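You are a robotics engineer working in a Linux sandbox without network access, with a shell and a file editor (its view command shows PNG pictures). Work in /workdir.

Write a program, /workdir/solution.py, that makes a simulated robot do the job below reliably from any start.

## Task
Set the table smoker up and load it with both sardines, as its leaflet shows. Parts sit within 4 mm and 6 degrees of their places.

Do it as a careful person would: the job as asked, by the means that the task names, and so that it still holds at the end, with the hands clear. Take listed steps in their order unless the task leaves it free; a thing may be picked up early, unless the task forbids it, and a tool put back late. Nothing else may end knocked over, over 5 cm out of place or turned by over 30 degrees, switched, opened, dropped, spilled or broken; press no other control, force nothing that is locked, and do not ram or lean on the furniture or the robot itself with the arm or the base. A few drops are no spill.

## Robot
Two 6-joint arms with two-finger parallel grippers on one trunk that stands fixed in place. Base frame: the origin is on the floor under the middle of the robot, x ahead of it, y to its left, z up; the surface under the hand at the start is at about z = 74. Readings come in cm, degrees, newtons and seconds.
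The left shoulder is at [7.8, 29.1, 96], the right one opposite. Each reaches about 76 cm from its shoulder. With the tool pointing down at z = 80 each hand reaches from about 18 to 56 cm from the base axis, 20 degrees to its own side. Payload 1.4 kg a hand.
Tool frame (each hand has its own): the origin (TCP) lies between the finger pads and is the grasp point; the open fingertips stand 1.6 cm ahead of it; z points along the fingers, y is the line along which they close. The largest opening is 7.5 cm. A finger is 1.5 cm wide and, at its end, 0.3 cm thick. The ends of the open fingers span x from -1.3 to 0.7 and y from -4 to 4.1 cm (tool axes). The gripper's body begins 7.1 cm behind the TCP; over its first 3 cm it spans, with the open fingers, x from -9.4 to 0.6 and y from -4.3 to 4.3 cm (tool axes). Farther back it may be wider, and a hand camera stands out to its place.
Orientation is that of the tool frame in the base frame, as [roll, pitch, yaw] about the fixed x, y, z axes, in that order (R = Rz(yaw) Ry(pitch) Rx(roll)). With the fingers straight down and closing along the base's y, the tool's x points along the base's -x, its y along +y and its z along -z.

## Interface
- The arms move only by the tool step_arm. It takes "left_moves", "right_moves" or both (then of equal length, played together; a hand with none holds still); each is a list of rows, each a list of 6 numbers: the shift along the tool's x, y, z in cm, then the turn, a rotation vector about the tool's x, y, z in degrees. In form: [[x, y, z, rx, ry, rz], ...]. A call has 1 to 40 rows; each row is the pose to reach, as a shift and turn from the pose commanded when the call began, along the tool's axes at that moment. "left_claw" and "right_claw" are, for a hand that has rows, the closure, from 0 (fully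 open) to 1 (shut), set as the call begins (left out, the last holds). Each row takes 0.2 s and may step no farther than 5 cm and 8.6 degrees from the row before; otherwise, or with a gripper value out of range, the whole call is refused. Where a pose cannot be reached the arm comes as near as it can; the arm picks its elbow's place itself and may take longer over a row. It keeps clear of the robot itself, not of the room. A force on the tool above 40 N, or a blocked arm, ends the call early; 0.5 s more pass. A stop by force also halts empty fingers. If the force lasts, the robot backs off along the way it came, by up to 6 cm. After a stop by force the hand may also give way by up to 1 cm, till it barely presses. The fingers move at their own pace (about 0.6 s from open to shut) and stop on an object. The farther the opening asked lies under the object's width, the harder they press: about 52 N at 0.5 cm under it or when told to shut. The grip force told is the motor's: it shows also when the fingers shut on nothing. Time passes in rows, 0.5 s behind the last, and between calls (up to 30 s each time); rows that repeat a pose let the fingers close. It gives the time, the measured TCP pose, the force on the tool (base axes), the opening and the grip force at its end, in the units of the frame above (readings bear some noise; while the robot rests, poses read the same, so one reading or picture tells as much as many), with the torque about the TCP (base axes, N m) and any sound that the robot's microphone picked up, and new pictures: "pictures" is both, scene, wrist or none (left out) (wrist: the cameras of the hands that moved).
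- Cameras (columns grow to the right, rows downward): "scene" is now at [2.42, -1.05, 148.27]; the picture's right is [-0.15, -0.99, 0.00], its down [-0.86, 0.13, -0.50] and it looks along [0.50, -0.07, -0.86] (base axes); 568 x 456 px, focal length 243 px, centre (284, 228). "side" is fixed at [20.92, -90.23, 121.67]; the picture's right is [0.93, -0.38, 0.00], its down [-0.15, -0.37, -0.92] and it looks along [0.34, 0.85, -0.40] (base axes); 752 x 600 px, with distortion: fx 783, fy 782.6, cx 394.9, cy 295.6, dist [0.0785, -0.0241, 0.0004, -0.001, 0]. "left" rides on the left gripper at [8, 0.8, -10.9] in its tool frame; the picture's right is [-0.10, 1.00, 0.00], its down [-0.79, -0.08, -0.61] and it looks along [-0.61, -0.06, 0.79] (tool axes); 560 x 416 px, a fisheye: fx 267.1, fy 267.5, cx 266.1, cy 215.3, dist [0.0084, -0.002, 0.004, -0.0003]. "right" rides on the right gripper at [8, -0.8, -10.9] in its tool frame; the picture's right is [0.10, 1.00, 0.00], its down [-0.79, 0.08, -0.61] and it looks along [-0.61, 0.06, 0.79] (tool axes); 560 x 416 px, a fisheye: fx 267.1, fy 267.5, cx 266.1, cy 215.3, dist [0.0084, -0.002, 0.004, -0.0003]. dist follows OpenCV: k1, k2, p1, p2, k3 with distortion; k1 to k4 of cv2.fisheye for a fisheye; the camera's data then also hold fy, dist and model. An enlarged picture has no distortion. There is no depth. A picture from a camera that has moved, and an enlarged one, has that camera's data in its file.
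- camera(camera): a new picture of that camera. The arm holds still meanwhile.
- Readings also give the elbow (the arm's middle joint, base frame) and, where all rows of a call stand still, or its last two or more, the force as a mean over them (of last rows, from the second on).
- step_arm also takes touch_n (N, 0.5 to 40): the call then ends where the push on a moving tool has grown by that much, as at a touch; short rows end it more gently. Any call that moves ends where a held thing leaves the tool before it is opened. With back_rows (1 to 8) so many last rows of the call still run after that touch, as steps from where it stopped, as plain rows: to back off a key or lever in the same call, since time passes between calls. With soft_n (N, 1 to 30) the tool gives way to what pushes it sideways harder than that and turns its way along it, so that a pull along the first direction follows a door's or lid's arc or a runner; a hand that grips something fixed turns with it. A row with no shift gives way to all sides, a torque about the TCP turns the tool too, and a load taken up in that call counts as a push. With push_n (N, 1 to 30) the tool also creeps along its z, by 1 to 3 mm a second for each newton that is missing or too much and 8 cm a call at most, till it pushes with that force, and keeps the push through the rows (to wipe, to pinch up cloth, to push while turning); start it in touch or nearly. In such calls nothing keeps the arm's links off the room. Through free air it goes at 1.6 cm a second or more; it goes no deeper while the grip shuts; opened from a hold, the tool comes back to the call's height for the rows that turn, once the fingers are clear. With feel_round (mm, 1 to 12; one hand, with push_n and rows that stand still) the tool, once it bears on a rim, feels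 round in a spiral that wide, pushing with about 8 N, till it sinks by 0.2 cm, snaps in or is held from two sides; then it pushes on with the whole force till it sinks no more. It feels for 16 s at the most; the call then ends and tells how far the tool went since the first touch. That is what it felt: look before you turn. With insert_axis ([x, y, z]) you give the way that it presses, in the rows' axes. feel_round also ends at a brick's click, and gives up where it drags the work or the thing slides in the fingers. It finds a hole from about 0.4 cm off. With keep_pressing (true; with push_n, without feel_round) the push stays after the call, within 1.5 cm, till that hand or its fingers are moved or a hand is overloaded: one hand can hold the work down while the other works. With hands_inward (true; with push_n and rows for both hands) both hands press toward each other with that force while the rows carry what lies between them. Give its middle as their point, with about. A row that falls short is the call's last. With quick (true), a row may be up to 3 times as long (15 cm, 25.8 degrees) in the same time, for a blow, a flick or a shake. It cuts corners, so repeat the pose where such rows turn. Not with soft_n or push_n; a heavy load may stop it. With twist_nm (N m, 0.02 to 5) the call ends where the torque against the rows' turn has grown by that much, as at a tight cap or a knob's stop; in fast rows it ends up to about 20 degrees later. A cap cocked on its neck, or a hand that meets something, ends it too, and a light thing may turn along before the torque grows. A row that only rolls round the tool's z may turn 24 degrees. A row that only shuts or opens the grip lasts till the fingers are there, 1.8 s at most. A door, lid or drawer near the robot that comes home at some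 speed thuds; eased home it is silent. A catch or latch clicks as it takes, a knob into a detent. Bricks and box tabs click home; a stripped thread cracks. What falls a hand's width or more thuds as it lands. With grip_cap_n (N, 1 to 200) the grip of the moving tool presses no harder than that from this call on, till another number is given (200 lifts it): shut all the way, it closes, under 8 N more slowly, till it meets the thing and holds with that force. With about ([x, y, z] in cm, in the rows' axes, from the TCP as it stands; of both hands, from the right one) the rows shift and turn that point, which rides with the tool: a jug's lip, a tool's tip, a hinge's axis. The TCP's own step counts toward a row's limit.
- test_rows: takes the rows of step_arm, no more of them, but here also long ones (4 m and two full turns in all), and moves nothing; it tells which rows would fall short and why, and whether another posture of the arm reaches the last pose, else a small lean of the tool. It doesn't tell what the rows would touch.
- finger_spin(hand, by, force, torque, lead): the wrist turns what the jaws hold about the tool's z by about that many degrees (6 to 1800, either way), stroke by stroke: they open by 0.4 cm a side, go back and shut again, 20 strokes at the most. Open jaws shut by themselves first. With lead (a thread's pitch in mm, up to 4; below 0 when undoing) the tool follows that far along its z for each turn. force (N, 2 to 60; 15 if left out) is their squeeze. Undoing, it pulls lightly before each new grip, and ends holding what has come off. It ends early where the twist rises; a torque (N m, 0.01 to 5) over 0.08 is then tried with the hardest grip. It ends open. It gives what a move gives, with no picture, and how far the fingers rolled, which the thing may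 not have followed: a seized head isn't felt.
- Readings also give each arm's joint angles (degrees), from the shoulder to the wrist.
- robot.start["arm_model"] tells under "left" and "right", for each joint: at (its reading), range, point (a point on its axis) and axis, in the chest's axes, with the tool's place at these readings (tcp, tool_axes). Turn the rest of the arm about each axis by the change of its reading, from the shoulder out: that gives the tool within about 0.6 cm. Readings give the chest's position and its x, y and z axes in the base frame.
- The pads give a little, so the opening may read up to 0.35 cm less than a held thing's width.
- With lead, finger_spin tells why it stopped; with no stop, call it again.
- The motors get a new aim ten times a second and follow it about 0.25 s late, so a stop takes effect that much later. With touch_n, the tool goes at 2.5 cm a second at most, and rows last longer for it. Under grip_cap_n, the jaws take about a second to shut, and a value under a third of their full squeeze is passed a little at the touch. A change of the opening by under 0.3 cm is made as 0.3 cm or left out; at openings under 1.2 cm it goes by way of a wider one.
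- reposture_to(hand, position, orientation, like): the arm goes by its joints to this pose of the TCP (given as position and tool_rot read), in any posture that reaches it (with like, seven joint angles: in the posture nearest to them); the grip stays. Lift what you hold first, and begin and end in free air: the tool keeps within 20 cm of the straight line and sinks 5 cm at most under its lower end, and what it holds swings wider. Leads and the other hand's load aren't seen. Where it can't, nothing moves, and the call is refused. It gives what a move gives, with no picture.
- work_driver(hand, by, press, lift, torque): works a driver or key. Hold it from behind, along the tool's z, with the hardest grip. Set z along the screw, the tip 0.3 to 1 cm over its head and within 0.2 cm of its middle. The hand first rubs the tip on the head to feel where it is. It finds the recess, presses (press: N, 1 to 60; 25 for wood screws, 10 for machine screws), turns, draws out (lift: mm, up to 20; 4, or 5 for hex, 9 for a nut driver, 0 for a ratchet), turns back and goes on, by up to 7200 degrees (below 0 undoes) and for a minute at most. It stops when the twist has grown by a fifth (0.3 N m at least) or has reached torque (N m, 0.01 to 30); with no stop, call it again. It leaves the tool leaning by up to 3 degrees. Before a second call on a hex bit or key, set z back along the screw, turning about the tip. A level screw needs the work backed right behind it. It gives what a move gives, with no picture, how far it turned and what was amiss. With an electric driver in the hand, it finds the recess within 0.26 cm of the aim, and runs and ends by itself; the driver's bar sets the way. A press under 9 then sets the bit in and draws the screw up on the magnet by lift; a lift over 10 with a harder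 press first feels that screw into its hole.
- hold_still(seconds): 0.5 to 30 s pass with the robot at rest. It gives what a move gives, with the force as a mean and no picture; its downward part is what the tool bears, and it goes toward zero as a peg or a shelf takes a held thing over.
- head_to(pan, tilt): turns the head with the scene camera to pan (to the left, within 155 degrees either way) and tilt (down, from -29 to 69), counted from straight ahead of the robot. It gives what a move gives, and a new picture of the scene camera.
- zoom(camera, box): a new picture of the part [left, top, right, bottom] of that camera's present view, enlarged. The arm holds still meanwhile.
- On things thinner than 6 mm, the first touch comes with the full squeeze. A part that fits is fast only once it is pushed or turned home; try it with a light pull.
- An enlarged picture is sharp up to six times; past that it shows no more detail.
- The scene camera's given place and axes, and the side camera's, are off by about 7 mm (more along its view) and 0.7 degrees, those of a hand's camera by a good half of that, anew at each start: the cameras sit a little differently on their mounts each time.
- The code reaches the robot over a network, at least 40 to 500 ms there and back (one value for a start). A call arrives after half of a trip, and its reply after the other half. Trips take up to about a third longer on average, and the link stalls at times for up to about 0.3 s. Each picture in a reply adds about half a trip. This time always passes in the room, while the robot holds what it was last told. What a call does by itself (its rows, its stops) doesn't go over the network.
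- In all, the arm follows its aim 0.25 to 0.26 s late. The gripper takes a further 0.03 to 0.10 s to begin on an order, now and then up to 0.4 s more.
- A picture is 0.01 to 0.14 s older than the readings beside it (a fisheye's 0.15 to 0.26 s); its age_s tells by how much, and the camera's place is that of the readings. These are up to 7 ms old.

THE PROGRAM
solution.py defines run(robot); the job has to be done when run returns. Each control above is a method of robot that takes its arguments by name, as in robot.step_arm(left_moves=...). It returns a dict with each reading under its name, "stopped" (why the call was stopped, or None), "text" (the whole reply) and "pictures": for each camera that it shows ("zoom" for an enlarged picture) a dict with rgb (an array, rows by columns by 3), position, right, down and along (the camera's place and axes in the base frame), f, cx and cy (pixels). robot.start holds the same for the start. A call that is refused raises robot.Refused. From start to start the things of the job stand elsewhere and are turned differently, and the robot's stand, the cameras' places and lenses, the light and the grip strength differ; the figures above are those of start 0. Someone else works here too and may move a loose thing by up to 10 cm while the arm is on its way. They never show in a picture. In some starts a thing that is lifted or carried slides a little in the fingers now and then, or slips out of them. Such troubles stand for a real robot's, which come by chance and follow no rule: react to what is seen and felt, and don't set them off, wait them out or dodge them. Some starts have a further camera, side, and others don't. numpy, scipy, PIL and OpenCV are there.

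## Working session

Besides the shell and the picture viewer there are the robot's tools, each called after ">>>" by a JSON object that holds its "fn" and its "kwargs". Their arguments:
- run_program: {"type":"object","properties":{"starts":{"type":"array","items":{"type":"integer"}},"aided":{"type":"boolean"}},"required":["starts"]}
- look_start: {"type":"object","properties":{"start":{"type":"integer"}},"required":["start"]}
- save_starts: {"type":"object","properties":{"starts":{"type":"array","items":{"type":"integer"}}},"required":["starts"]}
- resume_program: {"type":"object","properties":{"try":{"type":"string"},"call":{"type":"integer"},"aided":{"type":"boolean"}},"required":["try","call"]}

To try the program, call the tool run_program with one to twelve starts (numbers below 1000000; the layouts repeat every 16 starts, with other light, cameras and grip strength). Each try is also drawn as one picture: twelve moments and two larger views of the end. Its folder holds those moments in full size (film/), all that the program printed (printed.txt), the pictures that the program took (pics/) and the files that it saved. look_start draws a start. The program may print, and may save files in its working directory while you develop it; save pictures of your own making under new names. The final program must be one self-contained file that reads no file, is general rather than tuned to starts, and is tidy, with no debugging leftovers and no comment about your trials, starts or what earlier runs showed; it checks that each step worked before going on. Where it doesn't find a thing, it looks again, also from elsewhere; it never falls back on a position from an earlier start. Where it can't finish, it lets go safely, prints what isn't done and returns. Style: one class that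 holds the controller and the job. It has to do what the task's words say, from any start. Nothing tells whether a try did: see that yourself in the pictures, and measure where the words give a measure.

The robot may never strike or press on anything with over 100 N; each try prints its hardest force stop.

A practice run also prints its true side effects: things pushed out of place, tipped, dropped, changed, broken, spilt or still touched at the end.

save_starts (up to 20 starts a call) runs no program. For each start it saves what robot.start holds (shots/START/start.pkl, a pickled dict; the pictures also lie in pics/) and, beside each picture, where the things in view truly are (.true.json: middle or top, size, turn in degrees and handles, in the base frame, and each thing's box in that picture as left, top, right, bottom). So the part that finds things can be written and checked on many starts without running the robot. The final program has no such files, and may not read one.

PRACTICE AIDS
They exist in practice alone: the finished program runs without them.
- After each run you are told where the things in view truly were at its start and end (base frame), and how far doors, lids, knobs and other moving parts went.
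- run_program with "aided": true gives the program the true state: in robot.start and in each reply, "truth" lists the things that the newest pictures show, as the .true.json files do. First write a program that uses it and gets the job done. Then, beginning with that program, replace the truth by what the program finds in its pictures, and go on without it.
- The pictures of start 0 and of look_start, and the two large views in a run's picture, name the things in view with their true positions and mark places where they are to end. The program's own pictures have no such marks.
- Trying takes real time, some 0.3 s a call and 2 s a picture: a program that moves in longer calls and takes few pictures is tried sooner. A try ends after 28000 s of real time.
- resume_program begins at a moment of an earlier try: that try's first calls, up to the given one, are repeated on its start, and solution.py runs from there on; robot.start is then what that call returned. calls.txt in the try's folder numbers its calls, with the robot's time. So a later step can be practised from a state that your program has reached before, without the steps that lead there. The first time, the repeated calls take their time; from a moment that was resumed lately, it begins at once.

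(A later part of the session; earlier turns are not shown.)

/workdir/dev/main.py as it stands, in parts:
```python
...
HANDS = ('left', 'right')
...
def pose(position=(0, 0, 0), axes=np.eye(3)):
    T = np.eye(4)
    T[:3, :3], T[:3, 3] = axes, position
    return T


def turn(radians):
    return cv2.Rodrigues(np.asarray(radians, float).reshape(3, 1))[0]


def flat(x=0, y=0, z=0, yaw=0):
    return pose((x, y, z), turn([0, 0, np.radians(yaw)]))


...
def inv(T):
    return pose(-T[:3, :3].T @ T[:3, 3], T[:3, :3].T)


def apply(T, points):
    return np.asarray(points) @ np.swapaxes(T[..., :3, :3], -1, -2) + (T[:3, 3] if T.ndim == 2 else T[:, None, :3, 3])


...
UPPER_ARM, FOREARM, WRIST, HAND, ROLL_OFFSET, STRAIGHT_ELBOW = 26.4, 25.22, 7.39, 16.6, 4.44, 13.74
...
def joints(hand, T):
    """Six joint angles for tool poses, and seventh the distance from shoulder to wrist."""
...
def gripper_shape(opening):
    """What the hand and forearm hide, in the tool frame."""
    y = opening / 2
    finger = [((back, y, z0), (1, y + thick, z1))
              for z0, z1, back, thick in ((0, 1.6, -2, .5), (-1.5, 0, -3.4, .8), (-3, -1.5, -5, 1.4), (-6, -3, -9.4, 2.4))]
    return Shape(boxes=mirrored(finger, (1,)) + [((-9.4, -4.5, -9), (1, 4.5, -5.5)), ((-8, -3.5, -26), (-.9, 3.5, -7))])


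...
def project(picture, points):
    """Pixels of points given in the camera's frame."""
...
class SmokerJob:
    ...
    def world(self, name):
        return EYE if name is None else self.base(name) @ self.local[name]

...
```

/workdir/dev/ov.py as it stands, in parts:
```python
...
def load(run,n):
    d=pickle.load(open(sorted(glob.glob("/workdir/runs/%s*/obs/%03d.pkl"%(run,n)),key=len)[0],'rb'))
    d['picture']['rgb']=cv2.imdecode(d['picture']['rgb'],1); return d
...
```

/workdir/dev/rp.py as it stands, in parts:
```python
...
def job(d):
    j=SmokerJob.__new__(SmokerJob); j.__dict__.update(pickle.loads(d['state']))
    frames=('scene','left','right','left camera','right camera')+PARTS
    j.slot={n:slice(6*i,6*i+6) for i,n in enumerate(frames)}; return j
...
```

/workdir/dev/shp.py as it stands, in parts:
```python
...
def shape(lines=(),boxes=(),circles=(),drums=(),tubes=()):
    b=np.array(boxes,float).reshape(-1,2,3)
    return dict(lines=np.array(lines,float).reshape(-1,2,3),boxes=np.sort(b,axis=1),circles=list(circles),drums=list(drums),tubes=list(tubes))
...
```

View /workdir/v/a.png

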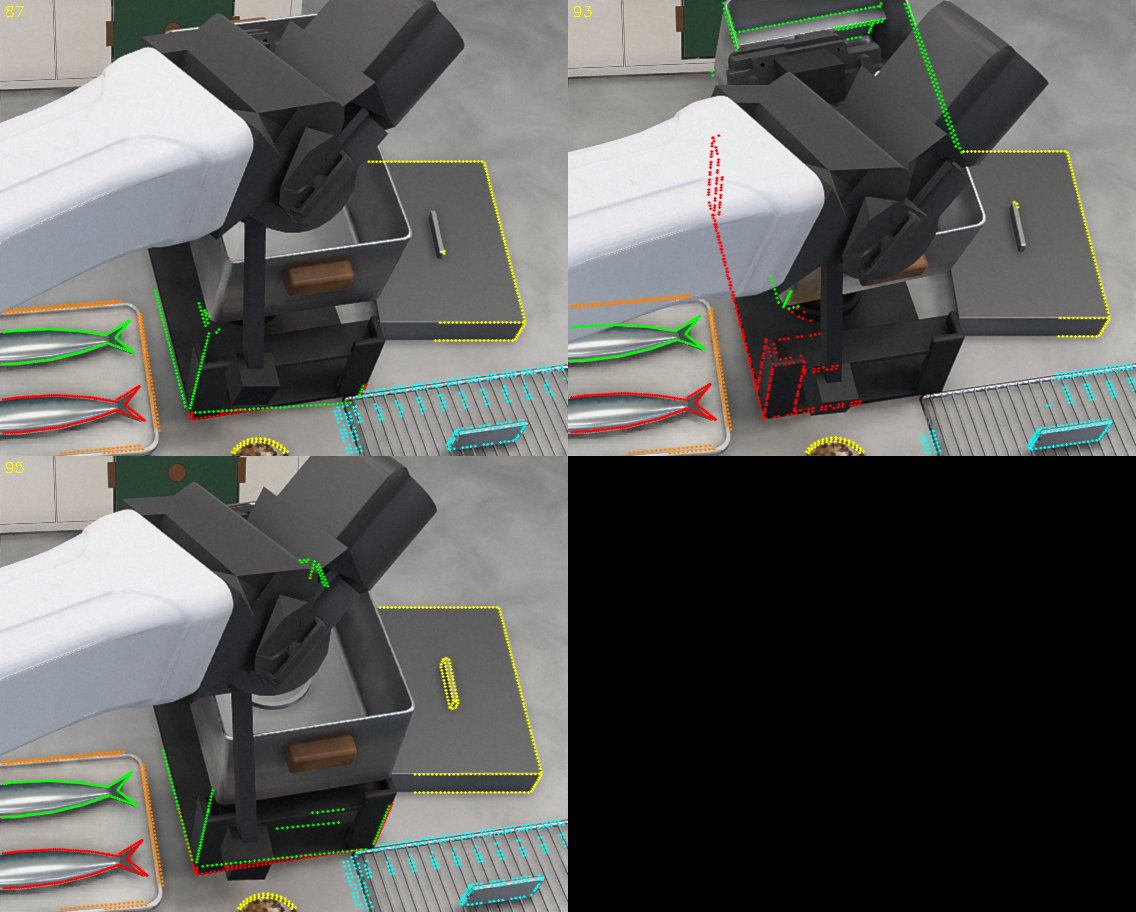

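View /workdir/v/b.png

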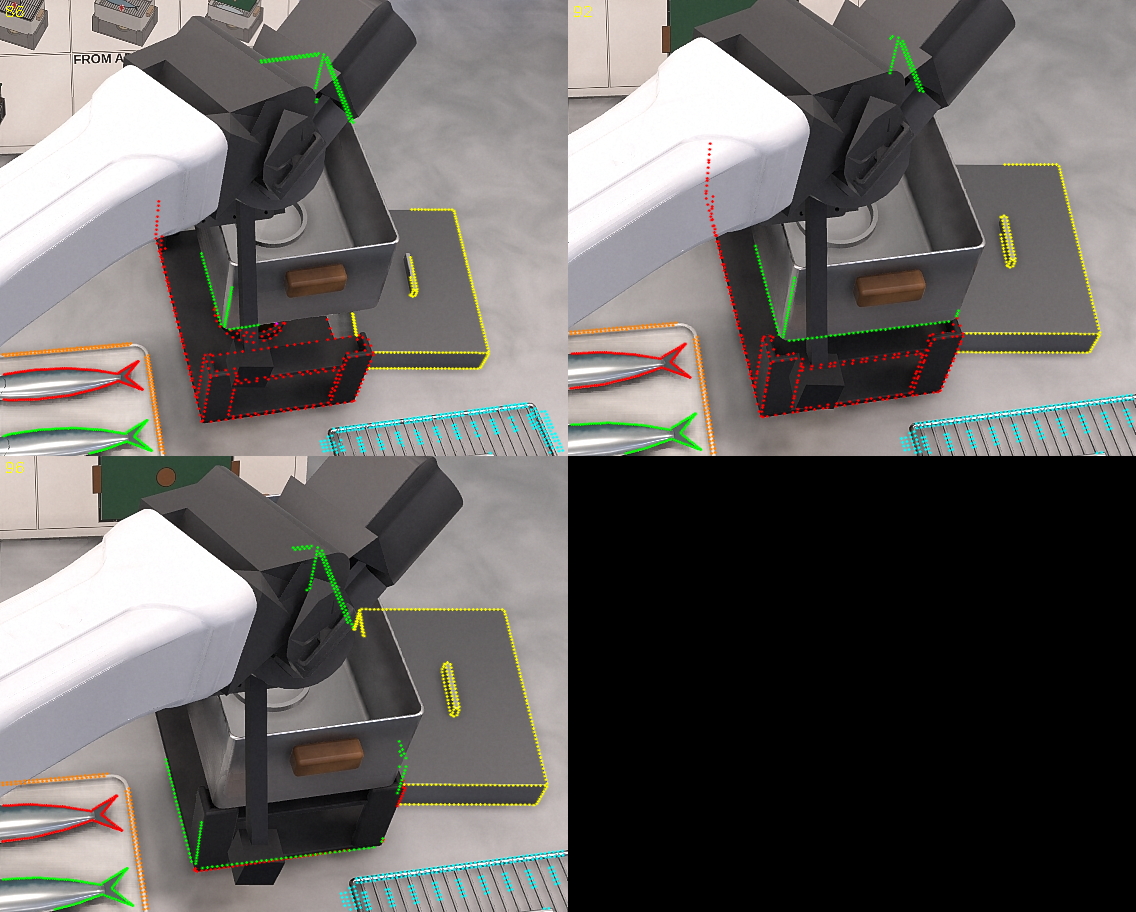

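```bash
cd /workdir; cat src/p1_geometry.py; grep -n "def gripper_shape" -B2 -A32 src/p2_shapes.py; cat dev/rp.py; cd dev; OMP_NUM_THREADS=1 python rp.py 021_start91 87 93 95;  OMP_NUM_THREADS=1 python rp.py 021_start59 86 88 96
```

```text
"""Sets up the table smoker and loads it with both sardines. Lengths are in cm, angles in degrees."""
import heapq
import itertools
from collections import namedtuple

import cv2
import numpy as np
from scipy.spatial import ConvexHull
from scipy.spatial.transform import Rotation

TABLE = 74.0
HANDS = ('left', 'right')
EYE = np.eye(4)


# ---------------------------------------------------------------- poses

def pose(position=(0, 0, 0), axes=np.eye(3)):
    T = np.eye(4)
    T[:3, :3], T[:3, 3] = axes, position
    return T


def turn(radians):
    return cv2.Rodrigues(np.asarray(radians, float).reshape(3, 1))[0]


def flat(x=0, y=0, z=0, yaw=0):
    return pose((x, y, z), turn([0, 0, np.radians(yaw)]))


def heading(T):
    return np.degrees(np.arctan2(T[1, 0], T[0, 0]))


def tilt(T):
    return np.degrees(np.arccos(np.clip(T[2, 2], -1, 1)))


def inv(T):
    return pose(-T[:3, :3].T @ T[:3, 3], T[:3, :3].T)


def apply(T, points):
    return np.asarray(points) @ np.swapaxes(T[..., :3, :3], -1, -2) + (T[:3, 3] if T.ndim == 2 else T[:, None, :3, 3])


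def nudge(T, step):
    """T shifted by step[:3] and turned about its own origin by step[3:] (radians)."""
    return pose(T[:3, 3] + step[:3], turn(step[3:]) @ T[:3, :3])


def between(A, B):
    """The nudge that takes A to B."""
    return np.r_[B[:3, 3] - A[:3, 3], Rotation.from_matrix(B[:3, :3] @ A[:3, :3].T).as_rotvec()]


def spread(shift, angle):
    """Covariance of a nudge with these standard deviations."""
    return np.diag(np.r_[np.ones(3) * shift, np.ones(3) * np.radians(angle)] ** 2)


def lever(arm):
    """How a nudge of a body acts at a point that far from its pivot."""
    return np.block([[np.eye(3), np.cross(np.eye(3), arm).T], [np.zeros((3, 3)), np.eye(3)]])


def both(T):
    """T's axes, for both halves of a nudge."""
    return np.kron(np.eye(2), T[:3, :3])


def turned(covariance, T):
    return both(T) @ covariance @ both(T).T


def tool(position, side=180, lean=0):
    """Fingers down, the hand's camera on the given side, the hand leaning toward it."""
    return flat(*position, side) @ pose(axes=np.diag([1., -1, -1]) @ turn([0, -np.radians(lean), 0]))


# ---------------------------------------------------------------- arm

UPPER_ARM, FOREARM, WRIST, HAND, ROLL_OFFSET, STRAIGHT_ELBOW = 26.4, 25.22, 7.39, 16.6, 4.44, 13.74
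SHOULDER = {'left': np.array([6., 30, 96]), 'right': np.array([6., -30, 96])}
BODY_FRONT = 19
HAND_CORNERS = np.array([(x, side * y, z) for x, y, z in ((10, 2, -12), (1, 4.5, -7), (-9.4, 4.5, -7)) for side in (-1, 1)])


def joints(hand, T):
    """Six joint angles for tool poses, and seventh the distance from shoulder to wrist."""
    x, z = T[..., :3, 0], T[..., :3, 2]
    wrist = T[..., :3, 3] - ROLL_OFFSET * x - HAND * z - SHOULDER[hand]
    swing = np.arctan2(wrist[..., 1], wrist[..., 0])
    ahead = np.stack([np.cos(swing), np.sin(swing), 0 * swing], -1)
    pitch = np.arctan2((z * ahead).sum(-1), z[..., 2]) % (2 * np.pi)
    sideways = np.arcsin(np.clip(z[..., 1] * ahead[..., 0] - z[..., 0] * ahead[..., 1], -1, 1))
    out = np.hypot(wrist[..., 0], wrist[..., 1]) - 2 - WRIST * np.sin(pitch)
    up = wrist[..., 2] - WRIST * np.cos(pitch)
    span = np.hypot(out, up)
    bend = np.arccos(np.clip((span ** 2 - UPPER_ARM ** 2 - FOREARM ** 2) / (2 * UPPER_ARM * FOREARM), -1, 1))
    shoulder = np.arctan2(out, up) - np.arctan2(FOREARM * np.sin(bend), UPPER_ARM + FOREARM * np.cos(bend))
    unrolled = ahead * np.cos(pitch)[..., None] - np.array([0, 0, 1.]) * np.sin(pitch)[..., None]
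    roll = np.arctan2((np.cross(unrolled, x) * z).sum(-1), (unrolled * x).sum(-1))
    elbow = bend + np.radians(STRAIGHT_ELBOW)
    angles = np.stack([swing, shoulder, elbow, pitch - shoulder - elbow, sideways, roll], -1)
    return np.concatenate([np.degrees(angles), span[..., None]], -1)


def forward(hand, q):
    """The tool pose at these joint angles."""
    swing, shoulder, elbow, wrist, sideways, roll = np.radians(q[:6])
    ahead, across = np.array([np.cos(swing), np.sin(swing), 0]), np.array([-np.sin(swing), np.cos(swing), 0])

    def link(angle):
        return ahead * np.sin(angle) + np.array([0, 0, np.cos(angle)])

    pitch = shoulder + elbow + wrist
    place = (SHOULDER[hand] + 2 * ahead + UPPER_ARM * link(shoulder) + WRIST * link(pitch)
             + FOREARM * link(shoulder + elbow - np.radians(STRAIGHT_ELBOW)))
    z, unrolled = link(pitch) * np.cos(sideways) + across * np.sin(sideways), link(pitch + np.pi / 2)
    x = unrolled * np.cos(roll) + np.cross(z, unrolled) * np.sin(roll)
    return pose(place + ROLL_OFFSET * x + HAND * z, np.c_[x, np.cross(z, x), z])


def strain(hand, T):
    """Grows as tool poses near the arm's limits or the robot's body; infinite a little beyond them."""
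    inward = -(T[..., 0, :3] @ HAND_CORNERS.T).min(-1) - T[..., 0, 3]
    q = np.concatenate([np.abs(joints(hand, T)[..., 3:]), inward[..., None]], -1)
    easy, limit = np.array([72, 45, 90, 46, -BODY_FRONT - 2.5]), np.array([85, 75, 113, 50.6, -BODY_FRONT])
    over = np.maximum((q - easy) / (limit - easy), 0)
    return np.where(over.max(-1) < 1.15, (over ** 3 + 10 * np.maximum(over - 1, 0)) @ [1, 1, 1, 2, 1], np.inf)


def within_reach(hand, T):
    """The joint angles for a tool pose, leant outward a little and then drawn toward the shoulder as far as needed."""
    toward = np.r_[SHOULDER[hand][:2] - T[:2, 3], 0]
    toward /= np.linalg.norm(toward)
    steps = [np.r_[toward * max(0, .4 * (n - 4)), np.radians(min(n, 4)) * np.cross([0, 0, 1], toward)] for n in np.arange(0, 24, .5)]
    q = joints(hand, np.array([nudge(T, step) for step in steps]))
    return q[np.argmax((q[:, 6] < 51.4) & (np.abs(q[:, 3]) < 86.5)), :6]


def eased(start, goal, pace):
    """Tool poses from start to goal, about pace apart; the camera swings round on the robot's side."""
    sides = [np.degrees(np.arctan2(T[0, 1], -T[1, 1])) % 360 for T in (start, goal)]
    A, B = (pose(T[:3, 3], (flat(yaw=-side) @ T)[:3, :3]) for T, side in zip((start, goal), sides))
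    step, swing = between(A, B), sides[1] - sides[0]
    length = max(np.linalg.norm(step[:3]), np.hypot(swing, np.degrees(np.linalg.norm(step[3:]))) / 2.5)
    shares = np.linspace(0, 1, int(1.5 * length / pace) + 2 + 2 * (length > .3))[1:]
    return [pose(T[:3, 3], (flat(yaw=sides[0] + swing * share) @ T)[:3, :3])
            for share in shares ** 2 * (3 - 2 * shares) for T in [nudge(A, step * share)]]
79-
80-
81:def gripper_shape(opening):
82-    """What the hand and forearm hide, in the tool frame."""
83-    y = opening / 2
84-    finger = [((back, y, z0), (1, y + thick, z1))
85-              for z0, z1, back, thick in ((0, 1.6, -2, .5), (-1.5, 0, -3.4, .8), (-3, -1.5, -5, 1.4), (-6, -3, -9.4, 2.4))]
86-    return Shape(boxes=mirrored(finger, (1,)) + [((-9.4, -4.5, -9), (1, 4.5, -5.5)), ((-8, -3.5, -26), (-.9, 3.5, -7))])
87-
88-
89-SHAPES = {
90-    'stand': stand_shape(),
91-    'pan': pan_shape(),
92-    'plate': plate_shape(),
93-    'burner': Shape(circles=[(2.5, 0), (2.5, 2.5), (1.65, 3), (1.65, 3.6), (1.35, 3.6)],
94-                    rods=[upright(2.5, 0, 2.5), upright(1.65, 3, 3.6)], tubes=[(0, 2.5, 0, 2.5), (0, 1.65, 0, 3.6)]),
95-    'cup': Shape(circles=[(2.25, 0), (2.25, 2), (2.12, 2), (2.12, 1.7)], rods=[upright(2.25, 0, 2)],
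96-                 tubes=[(0, 2.25, 0, 1.7), (2.12, 2.25, 0, 2)]),
97-    'rack': rack_shape(),
98-    'lid': Shape(lines=rectangle(8.7, 5.3, 0), gaps=rectangle(8.7, 5.3, 1.05, 1),
99-                 boxes=[((-9.27, -5.87, .8), (9.27, 5.87, 1.05)), ((-8.7, -5.3, 0), (8.7, 5.3, .8))],
100-                 rods=[upright(1.4, 2.1, 3.6)] + [(*rod, .14) for rod in rectangle(9.28, 5.88, .925)],
101-                 circles=[(1.4, 2.1), (1.4, 3.6)], tubes=[(0, 1.4, 2.1, 3.6)]),
102-    'tray': Shape(lines=rectangle(8, 6.25, .8, 1.2) + rectangle(7.75, 6, .9, 1.2), boxes=[((-7.7, -6, 0), (7.7, 6, .25))],
103-                  lattices=mirrored([((7.75, -6.25, 0), (8, 6.25, .9))], (0,)) + mirrored([((-8, 6, 0), (8, 6.25, .9))], (1,))),
104-    'sardine': Shape(lines=mirrored(path((5.2, .42, .8), (7.03, 1.41, .8), (5.77, 0, .8)), (1,)) + path((-6.8, -.15, .8), (-6.8, .15, .8)),
105-                     body=[(-6.8, .15), (-6.55, .38), (-5.6, .85), (-4, 1.19), (-1.7, 1.33), (1, 1.23), (3.3, .84), (5.2, .31)],
106-                     boxes=[((-4, -.8, .35), (1, .8, 1.25))], lattices=[((-5, -1.3, .5), (2.5, 1.3, 1.1)), ((-6.8, -.9, 0), (6.8, .9, 1.6))]),
107-}
108-
109-
110-def kind(name):
111-    return name.split()[0]
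112-
113-
"""rp.py run n : replays one look, printing each match"""
import sys,pickle,main
from main import *
from ov import load
np.set_printoptions(precision=2,suppress=True,linewidth=200)
def job(d):
    j=SmokerJob.__new__(SmokerJob); j.__dict__.update(pickle.loads(d['state']))
    frames=('scene','left','right','left camera','right camera')+PARTS
    j.slot={n:slice(6*i,6*i+6) for i,n in enumerate(frames)}; return j
if __name__=='__main__':
  for n in sys.argv[2:]:
    d=load(sys.argv[1],int(n)); j=job(d); m0=main.match; f0=j.fit; cur=[None]; ims=[]
    def fit(camera,picture,members,suspects): cur[0]=members; return f0(camera,picture,members,suspects)
    def m(p,mem,T,c,b=()):
        r=m0(p,mem,T,c,b); e=between(T,r.pose); e=np.r_[T[:3,:3].T@e[:3],np.degrees(T[:3,:3].T@e[3:])]
        print(n,cur[0],'sd',np.sqrt(np.diag(c))[:3],'share %.2f score %.2f n %d'%(r.share,r.score,r.count),e)
        if cur[0]==['pan'] and mem[0][0] is SHAPES['pan']:
            im=cv2.resize(p['rgb'],None,fx=1.3,fy=1.3); pts,ways,num=seen_edges(p,mem,r.pose,b,600)
            px,no,sl=linearised(p,r.pose,pts,ways); off,w=edge_offsets(p,px,no,2)
            for (u,v),o,k in zip(px,off,num): cv2.circle(im,(int((u+.5)*1.3),int((v+.5)*1.3)),1,(0,0,255) if k<0 else (0,255,0) if abs(o)<1.5 else (255,0,0),-1)
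            ims.append(im)
        return r
    main.match=m; j.fit=fit
    print(j.observe(d['camera'],d['picture'],d['focus'])); main.match=m0
    if ims: cv2.imwrite('/workdir/v/rp%s.png'%n,np.hstack(ims[:2])[...,::-1])
87 ['cup'] sd [0.05 0.05 0.07] share 0.80 score 0.52 n 44 [ 0.01  0.02  0.   -0.01  0.01  0.  ]
87 ['sardine 1'] sd [0.05 0.05 0.06] share 0.89 score 0.73 n 159 [-0.05 -0.09 -0.04  0.12  0.13 -0.29]
87 ['tray'] sd [0.05 0.05 0.06] share 0.80 score 0.68 n 153 [ 0.07 -0.02  0.   -0.06  0.01 -0.19]
87 ['sardine 2'] sd [0.05 0.05 0.06] share 0.94 score 0.82 n 154 [-0.01 -0.08 -0.04  0.15  0.12 -0.23]
87 ['rack'] sd [0.05 0.05 0.07] share 0.85 score 0.66 n 309 [ 0.03  0.04 -0.   -0.39  0.33  0.27]
87 ['burner'] sd [0.05 0.05 0.06] share 0.00 score 0.00 n 0 [0. 0. 0. 0. 0. 0.]
87 ['plate'] sd [0.05 0.05 0.07] share 0.99 score 0.93 n 117 [-0.   -0.03  0.    0.12  0.08 -0.1 ]
87 ['stand'] sd [0.05 0.05 0.06] share 0.79 score 0.64 n 396 [-0.01  0.01 -0.01 -0.16 -0.16  0.22]
87 ['stand'] sd [0.4  0.34 0.23] share 0.79 score 0.64 n 393 [-0.02  0.04 -0.   -0.11 -0.11  0.34]
87 ['pan'] sd [0.16 0.69 0.76] share 0.31 score 0.30 n 80 [-0.86  0.02  0.9   0.03  1.01  0.19]
87 ['pan'] sd [0.37 0.91 0.88] share 0.31 score 0.31 n 80 [-1.06  0.09  0.69  0.03  1.77  0.21]
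87 ['pan'] sd [1.15 2.17 1.75] share 0.56 score 0.48 n 250 [ 3.89 -1.89 -4.48 -6.35 -8.29 -1.51]
{'sardine 1': np.float64(1.3133555308916018), 'tray': np.float64(1.0718954248366013), 'sardine 2': np.float64(1.3750954927425514), 'rack': np.float64(1.4239482200647249), 'plate': np.float64(1.2393162393162394), 'stand': np.float64(1.4370982552800735), 'pan': np.float64(1.010909090909091)}
93 ['cup'] sd [0.05 0.05 0.06] share 0.53 score 0.46 n 19 [ 0.02  0.02  0.01 -0.01  0.02  0.  ]
93 ['sardine 1'] sd [0.05 0.05 0.06] share 0.91 score 0.78 n 157 [-0.05 -0.08 -0.04  0.13  0.13 -0.29]
93 ['tray'] sd [0.05 0.05 0.06] share 0.54 score 0.48 n 152 [ 0.07  0.01 -0.01 -0.03 -0.02 -0.23]
93 ['sardine 2'] sd [0.05 0.05 0.06] share 0.82 score 0.71 n 153 [-0.02 -0.09 -0.05  0.1   0.01 -0.06]
93 ['rack'] sd [0.05 0.05 0.07] share 0.80 score 0.69 n 173 [ 0.01  0.03 -0.01 -0.45  0.13  0.39]
93 ['burner'] sd [0.05 0.05 0.06] share 0.00 score 0.00 n 0 [0. 0. 0. 0. 0. 0.]
93 ['plate'] sd [0.05 0.05 0.06] share 0.92 score 0.85 n 165 [-0.01 -0.01 -0.01 -0.09  0.04 -0.  ]
93 ['stand'] sd [0.05 0.05 0.06] share 0.90 score 0.74 n 154 [-0.02  0.01 -0.01 -0.09 -0.17  0.09]
93 ['stand'] sd [0.4  0.34 0.23] share 0.89 score 0.74 n 155 [-0.02  0.03 -0.   -0.08 -0.12  0.24]
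93 ['pan'] sd [0.12 0.31 0.32] share 0.14 score 0.11 n 103 [-0.16  0.    0.1   0.05  0.13  0.07]
93 ['pan'] sd [0.36 0.71 0.55] share 0.34 score 0.22 n 155 [-0.8  -0.2   0.39  0.32  2.    0.68]
93 ['pan'] sd [1.18 2.22 1.59] share 0.58 score 0.50 n 231 [-2.36 -0.03  3.2  -0.58 13.61  3.36]
{'sardine 1': np.float64(1.3394529786436866), 'tray': np.float64(0.7192982456140351), 'sardine 2': np.float64(1.2014609765474815), 'rack': np.float64(1.3391136801541426), 'plate': np.float64(1.1439393939393938), 'stand': np.float64(1.6292798110979927), 'pan': np.float64(1.054702872884691)}
95 ['cup'] sd [0.05 0.05 0.06] share 0.82 score 0.50 n 44 [ 0.01  0.02 -0.   -0.01  0.01 -0.  ]
95 ['sardine 1'] sd [0.05 0.05 0.06] share 0.91 score 0.77 n 157 [-0.05 -0.08 -0.04  0.12  0.12 -0.27]
95 ['tray'] sd [0.05 0.05 0.06] share 0.82 score 0.68 n 153 [ 0.07 -0.02  0.   -0.06  0.01 -0.19]
95 ['sardine 2'] sd [0.05 0.05 0.06] share 0.93 score 0.82 n 153 [-0.02 -0.07 -0.04  0.14  0.11 -0.21]
95 ['rack'] sd [0.05 0.05 0.07] share 0.88 score 0.69 n 296 [ 0.02  0.04 -0.   -0.42  0.25  0.28]
95 ['burner'] sd [0.05 0.05 0.06] share 0.00 score 0.00 n 0 [0. 0. 0. 0. 0. 0.]
95 ['plate'] sd [0.05 0.05 0.06] share 0.97 score 0.90 n 196 [-0.   -0.01 -0.01 -0.05  0.09 -0.03]
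95 ['stand'] sd [0.05 0.05 0.06] share 0.71 score 0.58 n 369 [-0.01  0.01 -0.   -0.08 -0.08  0.16]
95 ['stand'] sd [0.4  0.34 0.23] share 0.71 score 0.58 n 369 [-0.02  0.02  0.   -0.06 -0.06  0.22]
95 ['pan'] sd [0.06 0.07 0.14] share 0.39 score 0.35 n 113 [ 0.    0.07  0.03 -0.09 -0.19  0.24]
95 ['pan'] sd [0.33 0.59 0.46] share 0.40 score 0.38 n 113 [ 0.03  0.11 -0.03 -0.1  -0.97 -0.01]
95 ['pan'] sd [1.13 2.02 1.52] share 0.72 score 0.65 n 151 [ 4.58 -2.31 -0.65 -6.08 -6.7  -0.91]
{'sardine 1': np.float64(1.3394529786436866), 'tray': np.float64(1.0893246187363834), 'sardine 2': np.float64(1.3648596693579391), 'rack': np.float64(1.4583333333333335), 'plate': np.float64(1.218112244897959), 'stand': np.float64(1.2958856861295884), 'pan': np.float64(1.312462372065021)}
86 ['sardine 2'] sd [0.05 0.05 0.06] share 0.93 score 0.85 n 136 [-0.   -0.01 -0.    0.05  0.07 -0.17]
86 ['tray'] sd [0.05 0.05 0.06] share 0.92 score 0.85 n 133 [-0.01  0.04 -0.02  0.06 -0.03 -0.06]
86 ['sardine 1'] sd [0.05 0.05 0.06] share 0.85 score 0.77 n 177 [-0.01 -0.01 -0.01  0.05  0.03 -0.1 ]
86 ['rack'] sd [0.05 0.05 0.07] share 0.90 score 0.63 n 258 [ 0.01 -0.05  0.02 -0.1   0.11  0.18]
86 ['burner'] sd [0.05 0.05 0.06] share 0.00 score 0.00 n 30 [0. 0. 0. 0. 0. 0.]
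86 ['plate'] sd [0.05 0.05 0.07] share 0.89 score 0.84 n 178 [-0.01  0.02  0.01 -0.04 -0.08  0.03]
86 ['stand'] sd [0.05 0.05 0.06] share 0.74 score 0.60 n 600 [-0.01  0.03  0.02 -0.24 -0.12 -0.04]
86 ['stand'] sd [0.4  0.33 0.23] share 0.75 score 0.60 n 600 [-0.02  0.04  0.03 -0.22 -0.11 -0.04]
86 ['pan'] sd [0.11 0.31 0.24] share 0.22 score 0.17 n 107 [-0.17  0.    0.02  0.06 -0.7  -0.05]
86 ['pan'] sd [0.34 0.66 0.49] share 0.71 score 0.63 n 110 [ 1.7  -0.33 -0.51 -0.33 -3.23  0.3 ]
{'sardine 2': np.float64(1.3732698961937715), 'tray': np.float64(1.2230576441102756), 'sardine 1': np.float64(1.2545696244599533), 'rack': np.float64(1.4987080103359174), 'plate': np.float64(1.116573033707865), 'stand': np.float64(1.3515151515151513), 'pan': np.float64(1.2892561983471074)}
88 ['sardine 2'] sd [0.05 0.05 0.06] share 0.92 score 0.83 n 112 [-0.01 -0.01 -0.01  0.06  0.08 -0.19]
88 ['tray'] sd [0.05 0.05 0.06] share 1.00 score 0.94 n 108 [ 0.    0.04 -0.02  0.06 -0.07 -0.1 ]
88 ['sardine 1'] sd [0.05 0.05 0.06] share 0.93 score 0.83 n 129 [ 0.   -0.02 -0.01  0.07  0.02 -0.08]
88 ['rack'] sd [0.05 0.05 0.07] share 0.93 score 0.78 n 202 [ 0.04 -0.09  0.03 -0.14  0.06 -0.14]
88 ['burner'] sd [0.05 0.05 0.06] share 0.00 score 0.00 n 0 [0. 0. 0. 0. 0. 0.]
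88 ['plate'] sd [0.05 0.05 0.06] share 0.98 score 0.93 n 179 [-0.    0.01  0.    0.09 -0.11  0.01]
88 ['stand'] sd [0.05 0.05 0.06] share 0.69 score 0.57 n 354 [-0.01  0.04 -0.01 -0.21 -0.12 -0.01]
88 ['stand'] sd [0.4  0.33 0.23] share 0.69 score 0.57 n 354 [-0.03  0.05  0.   -0.17 -0.08  0.05]
88 ['pan'] sd [0.07 0.12 0.28] share 0.59 score 0.53 n 82 [ 0.08 -0.03 -0.11 -0.02  0.6   0.12]
88 ['pan'] sd [0.33 0.6  0.54] share 0.72 score 0.62 n 81 [ 0.23 -0.09 -0.07 -0.27 -0.43  0.67]
{'sardine 2': np.float64(1.3524159663865545), 'tray': np.float64(1.3333333333333333), 'sardine 1': np.float64(1.3679890560875512), 'rack': np.float64(1.5511551155115513), 'plate': np.float64(1.2220670391061452), 'stand': np.float64(1.2532100667693886), 'pan': np.float64(1.301907968574635)}
96 ['sardine 2'] sd [0.05 0.05 0.06] share 0.93 score 0.83 n 114 [-0.01 -0.01 -0.    0.05  0.07 -0.17]
96 ['tray'] sd [0.05 0.05 0.06] share 0.92 score 0.85 n 110 [ 0.01  0.03 -0.02  0.06 -0.06 -0.07]
96 ['sardine 1'] sd [0.05 0.05 0.06] share 0.92 score 0.83 n 132 [ 0.   -0.01 -0.    0.09  0.06 -0.12]
96 ['rack'] sd [0.05 0.05 0.06] share 0.94 score 0.78 n 203 [ 0.04 -0.07  0.02 -0.09  0.07 -0.12]
96 ['burner'] sd [0.05 0.05 0.06] share 0.00 score 0.00 n 0 [0. 0. 0. 0. 0. 0.]
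96 ['plate'] sd [0.05 0.05 0.06] share 0.99 score 0.95 n 122 [ 0.    0.01 -0.    0.07 -0.08 -0.  ]
96 ['stand'] sd [0.05 0.05 0.06] share 0.81 score 0.67 n 279 [-0.01  0.03 -0.01 -0.1  -0.15 -0.04]
96 ['stand'] sd [0.4  0.33 0.23] share 0.81 score 0.67 n 279 [-0.02  0.04  0.   -0.07 -0.11  0.01]
96 ['pan'] sd [0.07 0.19 0.3 ] share 0.34 score 0.32 n 77 [ 0.02  0.04  0.15 -0.05 -0.12  0.09]
96 ['pan'] sd [0.33 0.62 0.54] share 0.22 score 0.23 n 86 [-0.24  0.06  0.18  0.14  0.02 -0.06]
96 ['pan'] sd [1.13 2.04 1.6 ] share 0.72 score 0.63 n 138 [ 4.72 -2.18  0.57  0.16 -4.88 -1.27]
{'sardine 2': np.float64(1.3673890608875128), 'tray': np.float64(1.2242424242424244), 'sardine 1': np.float64(1.3591800356506236), 'rack': np.float64(1.568144499178982), 'plate': np.float64(1.2397540983606556), 'stand': np.float64(1.479309221244705), 'pan': np.float64(1.3175230566534912)}
```

```bash
cd /workdir; sed -n 1,80p src/p2_shapes.py; sed -n 113,190p src/p2_shapes.py
```

```text
# ---------------------------------------------------------------- shapes
# Each has its origin in the middle of its foot and its x axis along its length. Lines, circles (radius, z) and the
# flanks of rods (end, end, radius) or of a fish's body (x, half width) are what a camera sees as edges; along gaps it
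# should see none. Boxes and tubes (inner radius, outer radius, z0, z1) hide what is behind them, lattices other parts only.

Shape = namedtuple('Shape', 'lines boxes circles rods tubes body lattices gaps', defaults=((),) * 8)


def mirrored(items, axes=(0, 1)):
    items = [np.array(item, float) for item in items]
    for axis in axes:
        items += [item * np.where(np.arange(3) == axis, -1, 1) for item in items]
    return items


def path(*points):
    return list(zip(points[:-1], points[1:]))


def rectangle(x, y, z, corner=0.0):
    return (mirrored([((x, corner - y, z), (x, y - corner, z))], (0,))
            + mirrored([((corner - x, y, z), (x - corner, y, z))], (1,)))


def block(x, y, z0, z1):
    return rectangle(x, y, z1) + rectangle(x, y, z0) + mirrored([((x, y, z0), (x, y, z1))])


def upright(radius, z0, z1):
    return (0, 0, z0), (0, 0, z1), radius


def stand_shape():
    post = (path((7.7, 6.4, .42), (7.7, 6.4, 7.4), (9.8, 6.4, 7.4), (9.8, 4.3, 7.4), (9.8, 4.3, .42))
            + path((7.7, 6, .42), (7.7, 6, 7.4), (9.4, 6, 7.4), (9.4, 4.3, 7.4), (9.4, 4.3, .42))
            + path((9.8, 6.4, 0), (9.8, 6.4, 7.4)))
    bar = [((x, -y, z), (x, y, z)) for x, y in ((7.25, 6), (9.8, 4.3)) for z in (5.75, 6.15)]
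    base = mirrored([((-7.7, 6.4, .42), (7.7, 6.4, .42))], (1,)) + mirrored([((9.8, -4.3, .42), (9.8, 4.3, .42))], (0,))
    return Shape(lines=rectangle(9.8, 6.4, 0) + base + mirrored(post) + mirrored(bar, (0,)),
                 boxes=[((-9.8, -6.4, 0), (9.8, 6.4, .42))] + mirrored([((7.25, -6.2, 5.75), (9.8, 6.2, 6.15))], (0,))
                 + mirrored([((7.7, 6, 0), (9.8, 6.4, 7.4)), ((9.4, 4.3, 0), (9.8, 6.4, 7.4))]),
                 circles=[(2.7, 1.25), (3.1, 1.25), (2.7, .42), (3.1, .42)], tubes=[(2.7, 3.1, 0, 1.25)])


def pan_shape():
    ledge = [((x, -5.6, z), (x, 5.6, z)) for x, z in ((7.95, 4.05), (7.95, 3.75), (9, 4.05))]
    handle = [((10.6, -2, z), (10.6, 2, z)) for z in (5.3, 6.55)]
    rims = [line for size in ((9.2, 5.8, 7.8), (9, 5.6, 7.8), (9.2, 5.8, 0), (9, 5.57, .33)) for line in rectangle(*size, .4)]
    end = [((9, -5.6, 0), (9.2, 5.6, 7.8)), ((7.95, -5.6, 3.75), (9, 5.6, 4.05)), ((9.2, -2, 5.4), (10.6, 2, 6.6))]
    return Shape(lines=rims + mirrored([((9.15, 5.68, 0), (9.15, 5.68, 7.8))]) + mirrored(ledge + handle, (0,)),
                 boxes=[((-9.2, -5.8, 0), (9.2, 5.8, .2))] + mirrored(end, (0,))
                 + mirrored([((-9, 5.6, 0), (9, 5.8, 7.8))], (1,)),
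                 circles=[(2.45, .75), (2.8, .75), (2.45, .2), (2.8, .2)], tubes=[(2.45, 2.8, 0, .75)])


def plate_shape():
    legs = (mirrored([((7.65, -5.3, 0), (7.65, 5.3, 0))], (0,))
            + mirrored([((7.65, 5.3, 0), (7.65, 5.3, 2.5)), ((7.38, 5.3, 0), (7.38, 5.3, 2.23))]))
    return Shape(lines=rectangle(7.65, 5.3, 2.5) + legs + mirrored([((-7.38, 5.3, 2.23), (7.38, 5.3, 2.23))], (1,))
                 + block(2, .18, 2.5, 3.4),
                 boxes=[((-7.65, -5.3, 2.23), (7.65, 5.3, 2.5)), ((-2, -.18, 2.5), (2, .18, 3.4))]
                 + mirrored([((7.38, -5.3, 0), (7.65, 5.3, 2.5))], (0,)))


def rack_shape():
    wires = mirrored([((x, 2.8, .3), (x, 4.3, .3)) for x in np.linspace(-7.93, 7.93, 11)], (1,))
    return Shape(lines=block(2.45, .15, .4, 2.97), boxes=[((-2.45, -.15, .4), (2.45, .15, 2.97))],
                 rods=[(*rod, .15) for rod in rectangle(8.55, 5.15, .15, .3)] + [(*wire, .1) for wire in wires],
                 lattices=[((-8.7, -5.3, 0), (8.7, 5.3, .25))], gaps=mirrored([((x, -4.5, .2), (x, 4.5, .2)) for x in (9.1, 9.4)], (0,)))


def fingers_shape(opening):
    """The edges of the fingers that their camera sees, in the tool frame."""
    y = opening / 2
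    return Shape(lines=mirrored(path((.9, y + .12, -5.25), (.9, y, -1.4), (.9, y, 1.25), (.9, y + .2, 1.25),
                                     (.9, y + .6, -1.4), (.9, y + 2.3, -5.55)), (1,)))



def outline(shape, eye, step):
    """Points along the shape's edges as seen from eye, their directions, and a number for each edge, below zero for gaps."""
    lines = [np.array(line, float) for line in shape.lines]
    for side in (-1, 1):
        for a, b, r in shape.rods:
            ends = np.array([a, b], float)
            axis = (ends[1] - ends[0]) / np.linalg.norm(ends[1] - ends[0])
            toward = eye - ends[0] - axis * (axis @ (eye - ends[0]))
            far = max(np.linalg.norm(toward), r)
            lines.append(ends + r / far * (r / far * toward + side * np.sqrt(1 - (r / far) ** 2) * np.cross(axis, toward)))
        if shape.body:
            x, r = np.array(shape.body).T
            y, z = eye[1], (eye[2] - .75) / .59
            a = np.arctan2(z, y) + side * np.arccos(np.clip((r + np.gradient(r, x) * (eye[0] - x)) / np.hypot(y, z), -.8, .8))
            lines += [np.array(line) for line in path(*np.c_[x, r * np.cos(a), .75 + .59 * r * np.sin(a)])]
    points, ways, numbers = [], [], []
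    for number, (a, b) in enumerate([*shape.gaps, *lines], -len(shape.gaps)):
        length = np.linalg.norm(b - a)
        n = max(1, int(length / step))
        points.append(a + (np.arange(n)[:, None] + .5) / n * (b - a))
        ways.append(np.tile((b - a) / length, (n, 1)))
        numbers.append(np.full(n, number))
    for number, (r, z) in enumerate(shape.circles):
        n = max(16, int(2 * np.pi * r / step))
        a = (np.arange(n) + .5) * 2 * np.pi / n
        points.append(np.c_[r * np.cos(a), r * np.sin(a), np.full(n, z)])
        ways.append(np.c_[-np.sin(a), np.cos(a), 0 * a])
        numbers.append(len(lines) + 4 * number + np.arange(n) * 4 // n)
    return np.vstack(points), np.vstack(ways), np.concatenate(numbers)


def hidden(shape, points, eye, grow):
    """Which points the shape hides from eye: grown a little for other things, shrunk for its own edges."""
    ray = eye - points
    ray[np.abs(ray) < 1e-9] = 1e-9
    result = np.zeros(len(points), bool)
    if shape.boxes:
        boxes = np.sort([*shape.boxes, *shape.lattices * (grow > 0)], axis=1)
        a, b = ((boxes[:, 0] - grow - points[:, None]) / ray[:, None], (boxes[:, 1] + grow - points[:, None]) / ray[:, None])
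        result |= (np.maximum(np.minimum(a, b).max(2), 0) < np.minimum(np.maximum(a, b).min(2), 1)).any(1)
    for inner, outer, z0, z1 in shape.tubes:
        a, b = (z0 - grow - points[:, 2]) / ray[:, 2], (z1 + grow - points[:, 2]) / ray[:, 2]
        enter, leave = np.maximum(np.minimum(a, b), 0), np.minimum(np.maximum(a, b), 1)
        closest = np.clip(-(points[:, :2] * ray[:, :2]).sum(1) / (ray[:, :2] ** 2).sum(1), enter, leave)
        r = [np.linalg.norm(points[:, :2] + t[:, None] * ray[:, :2], axis=1) for t in (enter, leave, closest)]
        result |= (enter < leave) & (r[2] < outer + grow) & (np.maximum(r[0], r[1]) > (inner - grow if inner else -1))
    return result


def distance(shape, points):
    """From points to the shape; zero inside it."""
    result = np.full(points.shape[:-1], np.inf)
    for box in list(shape.boxes) + list(shape.lattices):
        low, high = np.sort(box, axis=0)
        result = np.minimum(result, (np.maximum(np.maximum(low - points, points - high), 0) ** 2).sum(-1))
    for inner, outer, z0, z1 in shape.tubes:
        r, z = np.hypot(points[..., 0], points[..., 1]), points[..., 2]
        result = np.minimum(result, (r - np.clip(r, inner, outer)) ** 2 + (z - np.clip(z, z0, z1)) ** 2)
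    return np.sqrt(result)


def room(points, things):
    """From points to the nearest of things, a list of (kind, pose)."""
    result = np.full(points.shape[:-1], 9.0)
    for what, T in things:
        local = apply(inv(T), points.reshape(-1, 3)).reshape(points.shape)
        near = (np.abs(local[..., :2]) < HALF_SIZE[what] + 4).all(-1) & (local[..., 2] < 12)
        result[near] = np.minimum(result[near], distance(SHAPES[what], local[near]))
    return result


SKELETON = {what: outline(shape._replace(gaps=()), np.array([0, 0, 50.]), 1.2)[0] for what, shape in SHAPES.items()}
HALF_SIZE = {what: np.abs(points[:, :2]).max(0) for what, points in SKELETON.items()}
```

```bash
cd /workdir/dev; cat > armv.py <<'E'
import sys
from ov import *
from rp import job
def frames(hand,T):
    swing,shoulder,elbow,wrist=np.radians(joints(hand,T)[:4])
    W=flat(*apply(T,[-ROLL_OFFSET,0,-HAND]),np.degrees(swing))@pose(axes=turn([0,shoulder+elbow+wrist,0]))
    return W,W@pose((0,0,-WRIST),turn([0,-wrist,0]))
exec(open('armdims.py').read())
ims=[]
for a in sys.argv[2:]:
    run,n=a.split(':'); d=load(run,int(n)); j=job(d); p=d['picture']; im=p['rgb'].copy(); eye=inv(j.world('scene'))
    for h in HANDS:
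        T=j.world('scene')@d['after'][h]; W,Fo=frames(h,T)
        for boxes,X,c in ((HB(d['opening'][h]),T,(255,0,0)),(WB,W,(0,255,0)),(FB,Fo,(0,200,255))):
            for b in boxes:
                pts=np.array(list(itertools.product(*zip(*b))),float)
                px=project(p,apply(eye@X,pts))
                cv2.polylines(im,[cv2.convexHull(np.clip(px,-3000,3000).astype(np.int32))],True,c,1)
    c=np.zeros((456,568,3),np.uint8); c[:im.shape[0],:im.shape[1]]=im[:456,:568]; ims.append(c)
cv2.imwrite('/workdir/v/'+sys.argv[1],np.vstack([np.hstack(ims[i:i+3]) for i in range(0,len(ims),3)])[...,::-1])
E
cat > armdims.py <<'E'
HB=lambda o: gripper_shape(o).boxes[-2:]
WB=[((-3,-3,-3),(3,3,3))]
FB=[((-3,-3,-25),(3,3,0))]
E
grep -h "s sta.*pan\|s pan.*[a-z]\*" ../runs/021_start38/trace.txt | awk 'NR%9==1' | cut -c1-60 | head -12; grep -h " s " ../runs/021_start75/trace.txt | grep err| awk 'NR%9==1' | cut -c1-60 | head -12
```

```text
   #61 s sta*88 pan*81 [-.05 .11 .21][-0.7 -0.0 -0.1] err[.0
   #79 s sta*82 pan*81 [-.08 -.10 -.10][0.3 0.1 -0.2] err[.0
   #104 s pan*78 sta*82 [.00 -.00 .00][0.0 -0.0 -0.0] err[.0
   #130 s pan*83 sta*82 [.01 .00 -.00][0.0 -0.0 0.0] err[.00
   #155 s pan*90 sta*82 rac*84 [-.01 -.00 .01][0.0 -0.1 0.1]
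   #180 s pan*83 sta*81 sar1*85 [.01 -.00 -.01][0.1 0.1 -0.0
   #206 s pan*81 sta*82 sar2*74 [.01 -.00 -.01][-0.4 -0.1 0.
   #233 s pan*86 sta*84 [-.00 -.00 .00][0.0 -0.0 -0.0] err[.
   #25 s sta*82 [.00 .00 .00][0.0 0.0 0.0] err[.05 -.02 -.03
   #102 s sta*68 pan*74 [-.01 -.03 -.01][0.1 -0.1 0.0] err[.
   #120 s sta*78 pan*76 [.01 -.14 -.01][0.3 0.0 -0.0] err[.0
   #138 s sta*79 pan*75 [.01 -.13 -.03][0.2 0.0 -0.0] err[-.
   #161 s sta*81 pan*81 [-.03 .02 .03][-0.2 0.1 -0.3] err[.0
   #184 s pan*78 sta*81 [-.01 -.07 .06][0.1 0.0 -0.0] err[-.
   #208 s pan*79 sta*82 pla*87 [-.01 .01 -.00][0.2 0.1 -0.0]
   #227 s pan*73 sta*82 [-.00 .00 .00][-0.0 0.0 0.0] err[.05
   #250 s pan*75 sta*83 rac*85 [-.00 .00 .00][-0.0 -0.1 0.0]
   #274 s sar1*92 pan*76 sta*83 [-.00 .01 -.00][-0.0 0.0 -0.
   #318 s rac 32 pan*51 sta*74 lidJ*83 handJ* [-1.69 -.30 -.
```

```bash
cd /workdir/dev; OMP_NUM_THREADS=1 python armv.py a.png 021_start91:93 021_start59:88 021_start38:61 021_start75:102 021_start75:318 021_start38:155 021_start75:208 021_start38:233 021_start75:274
```

```text
(no output)
```

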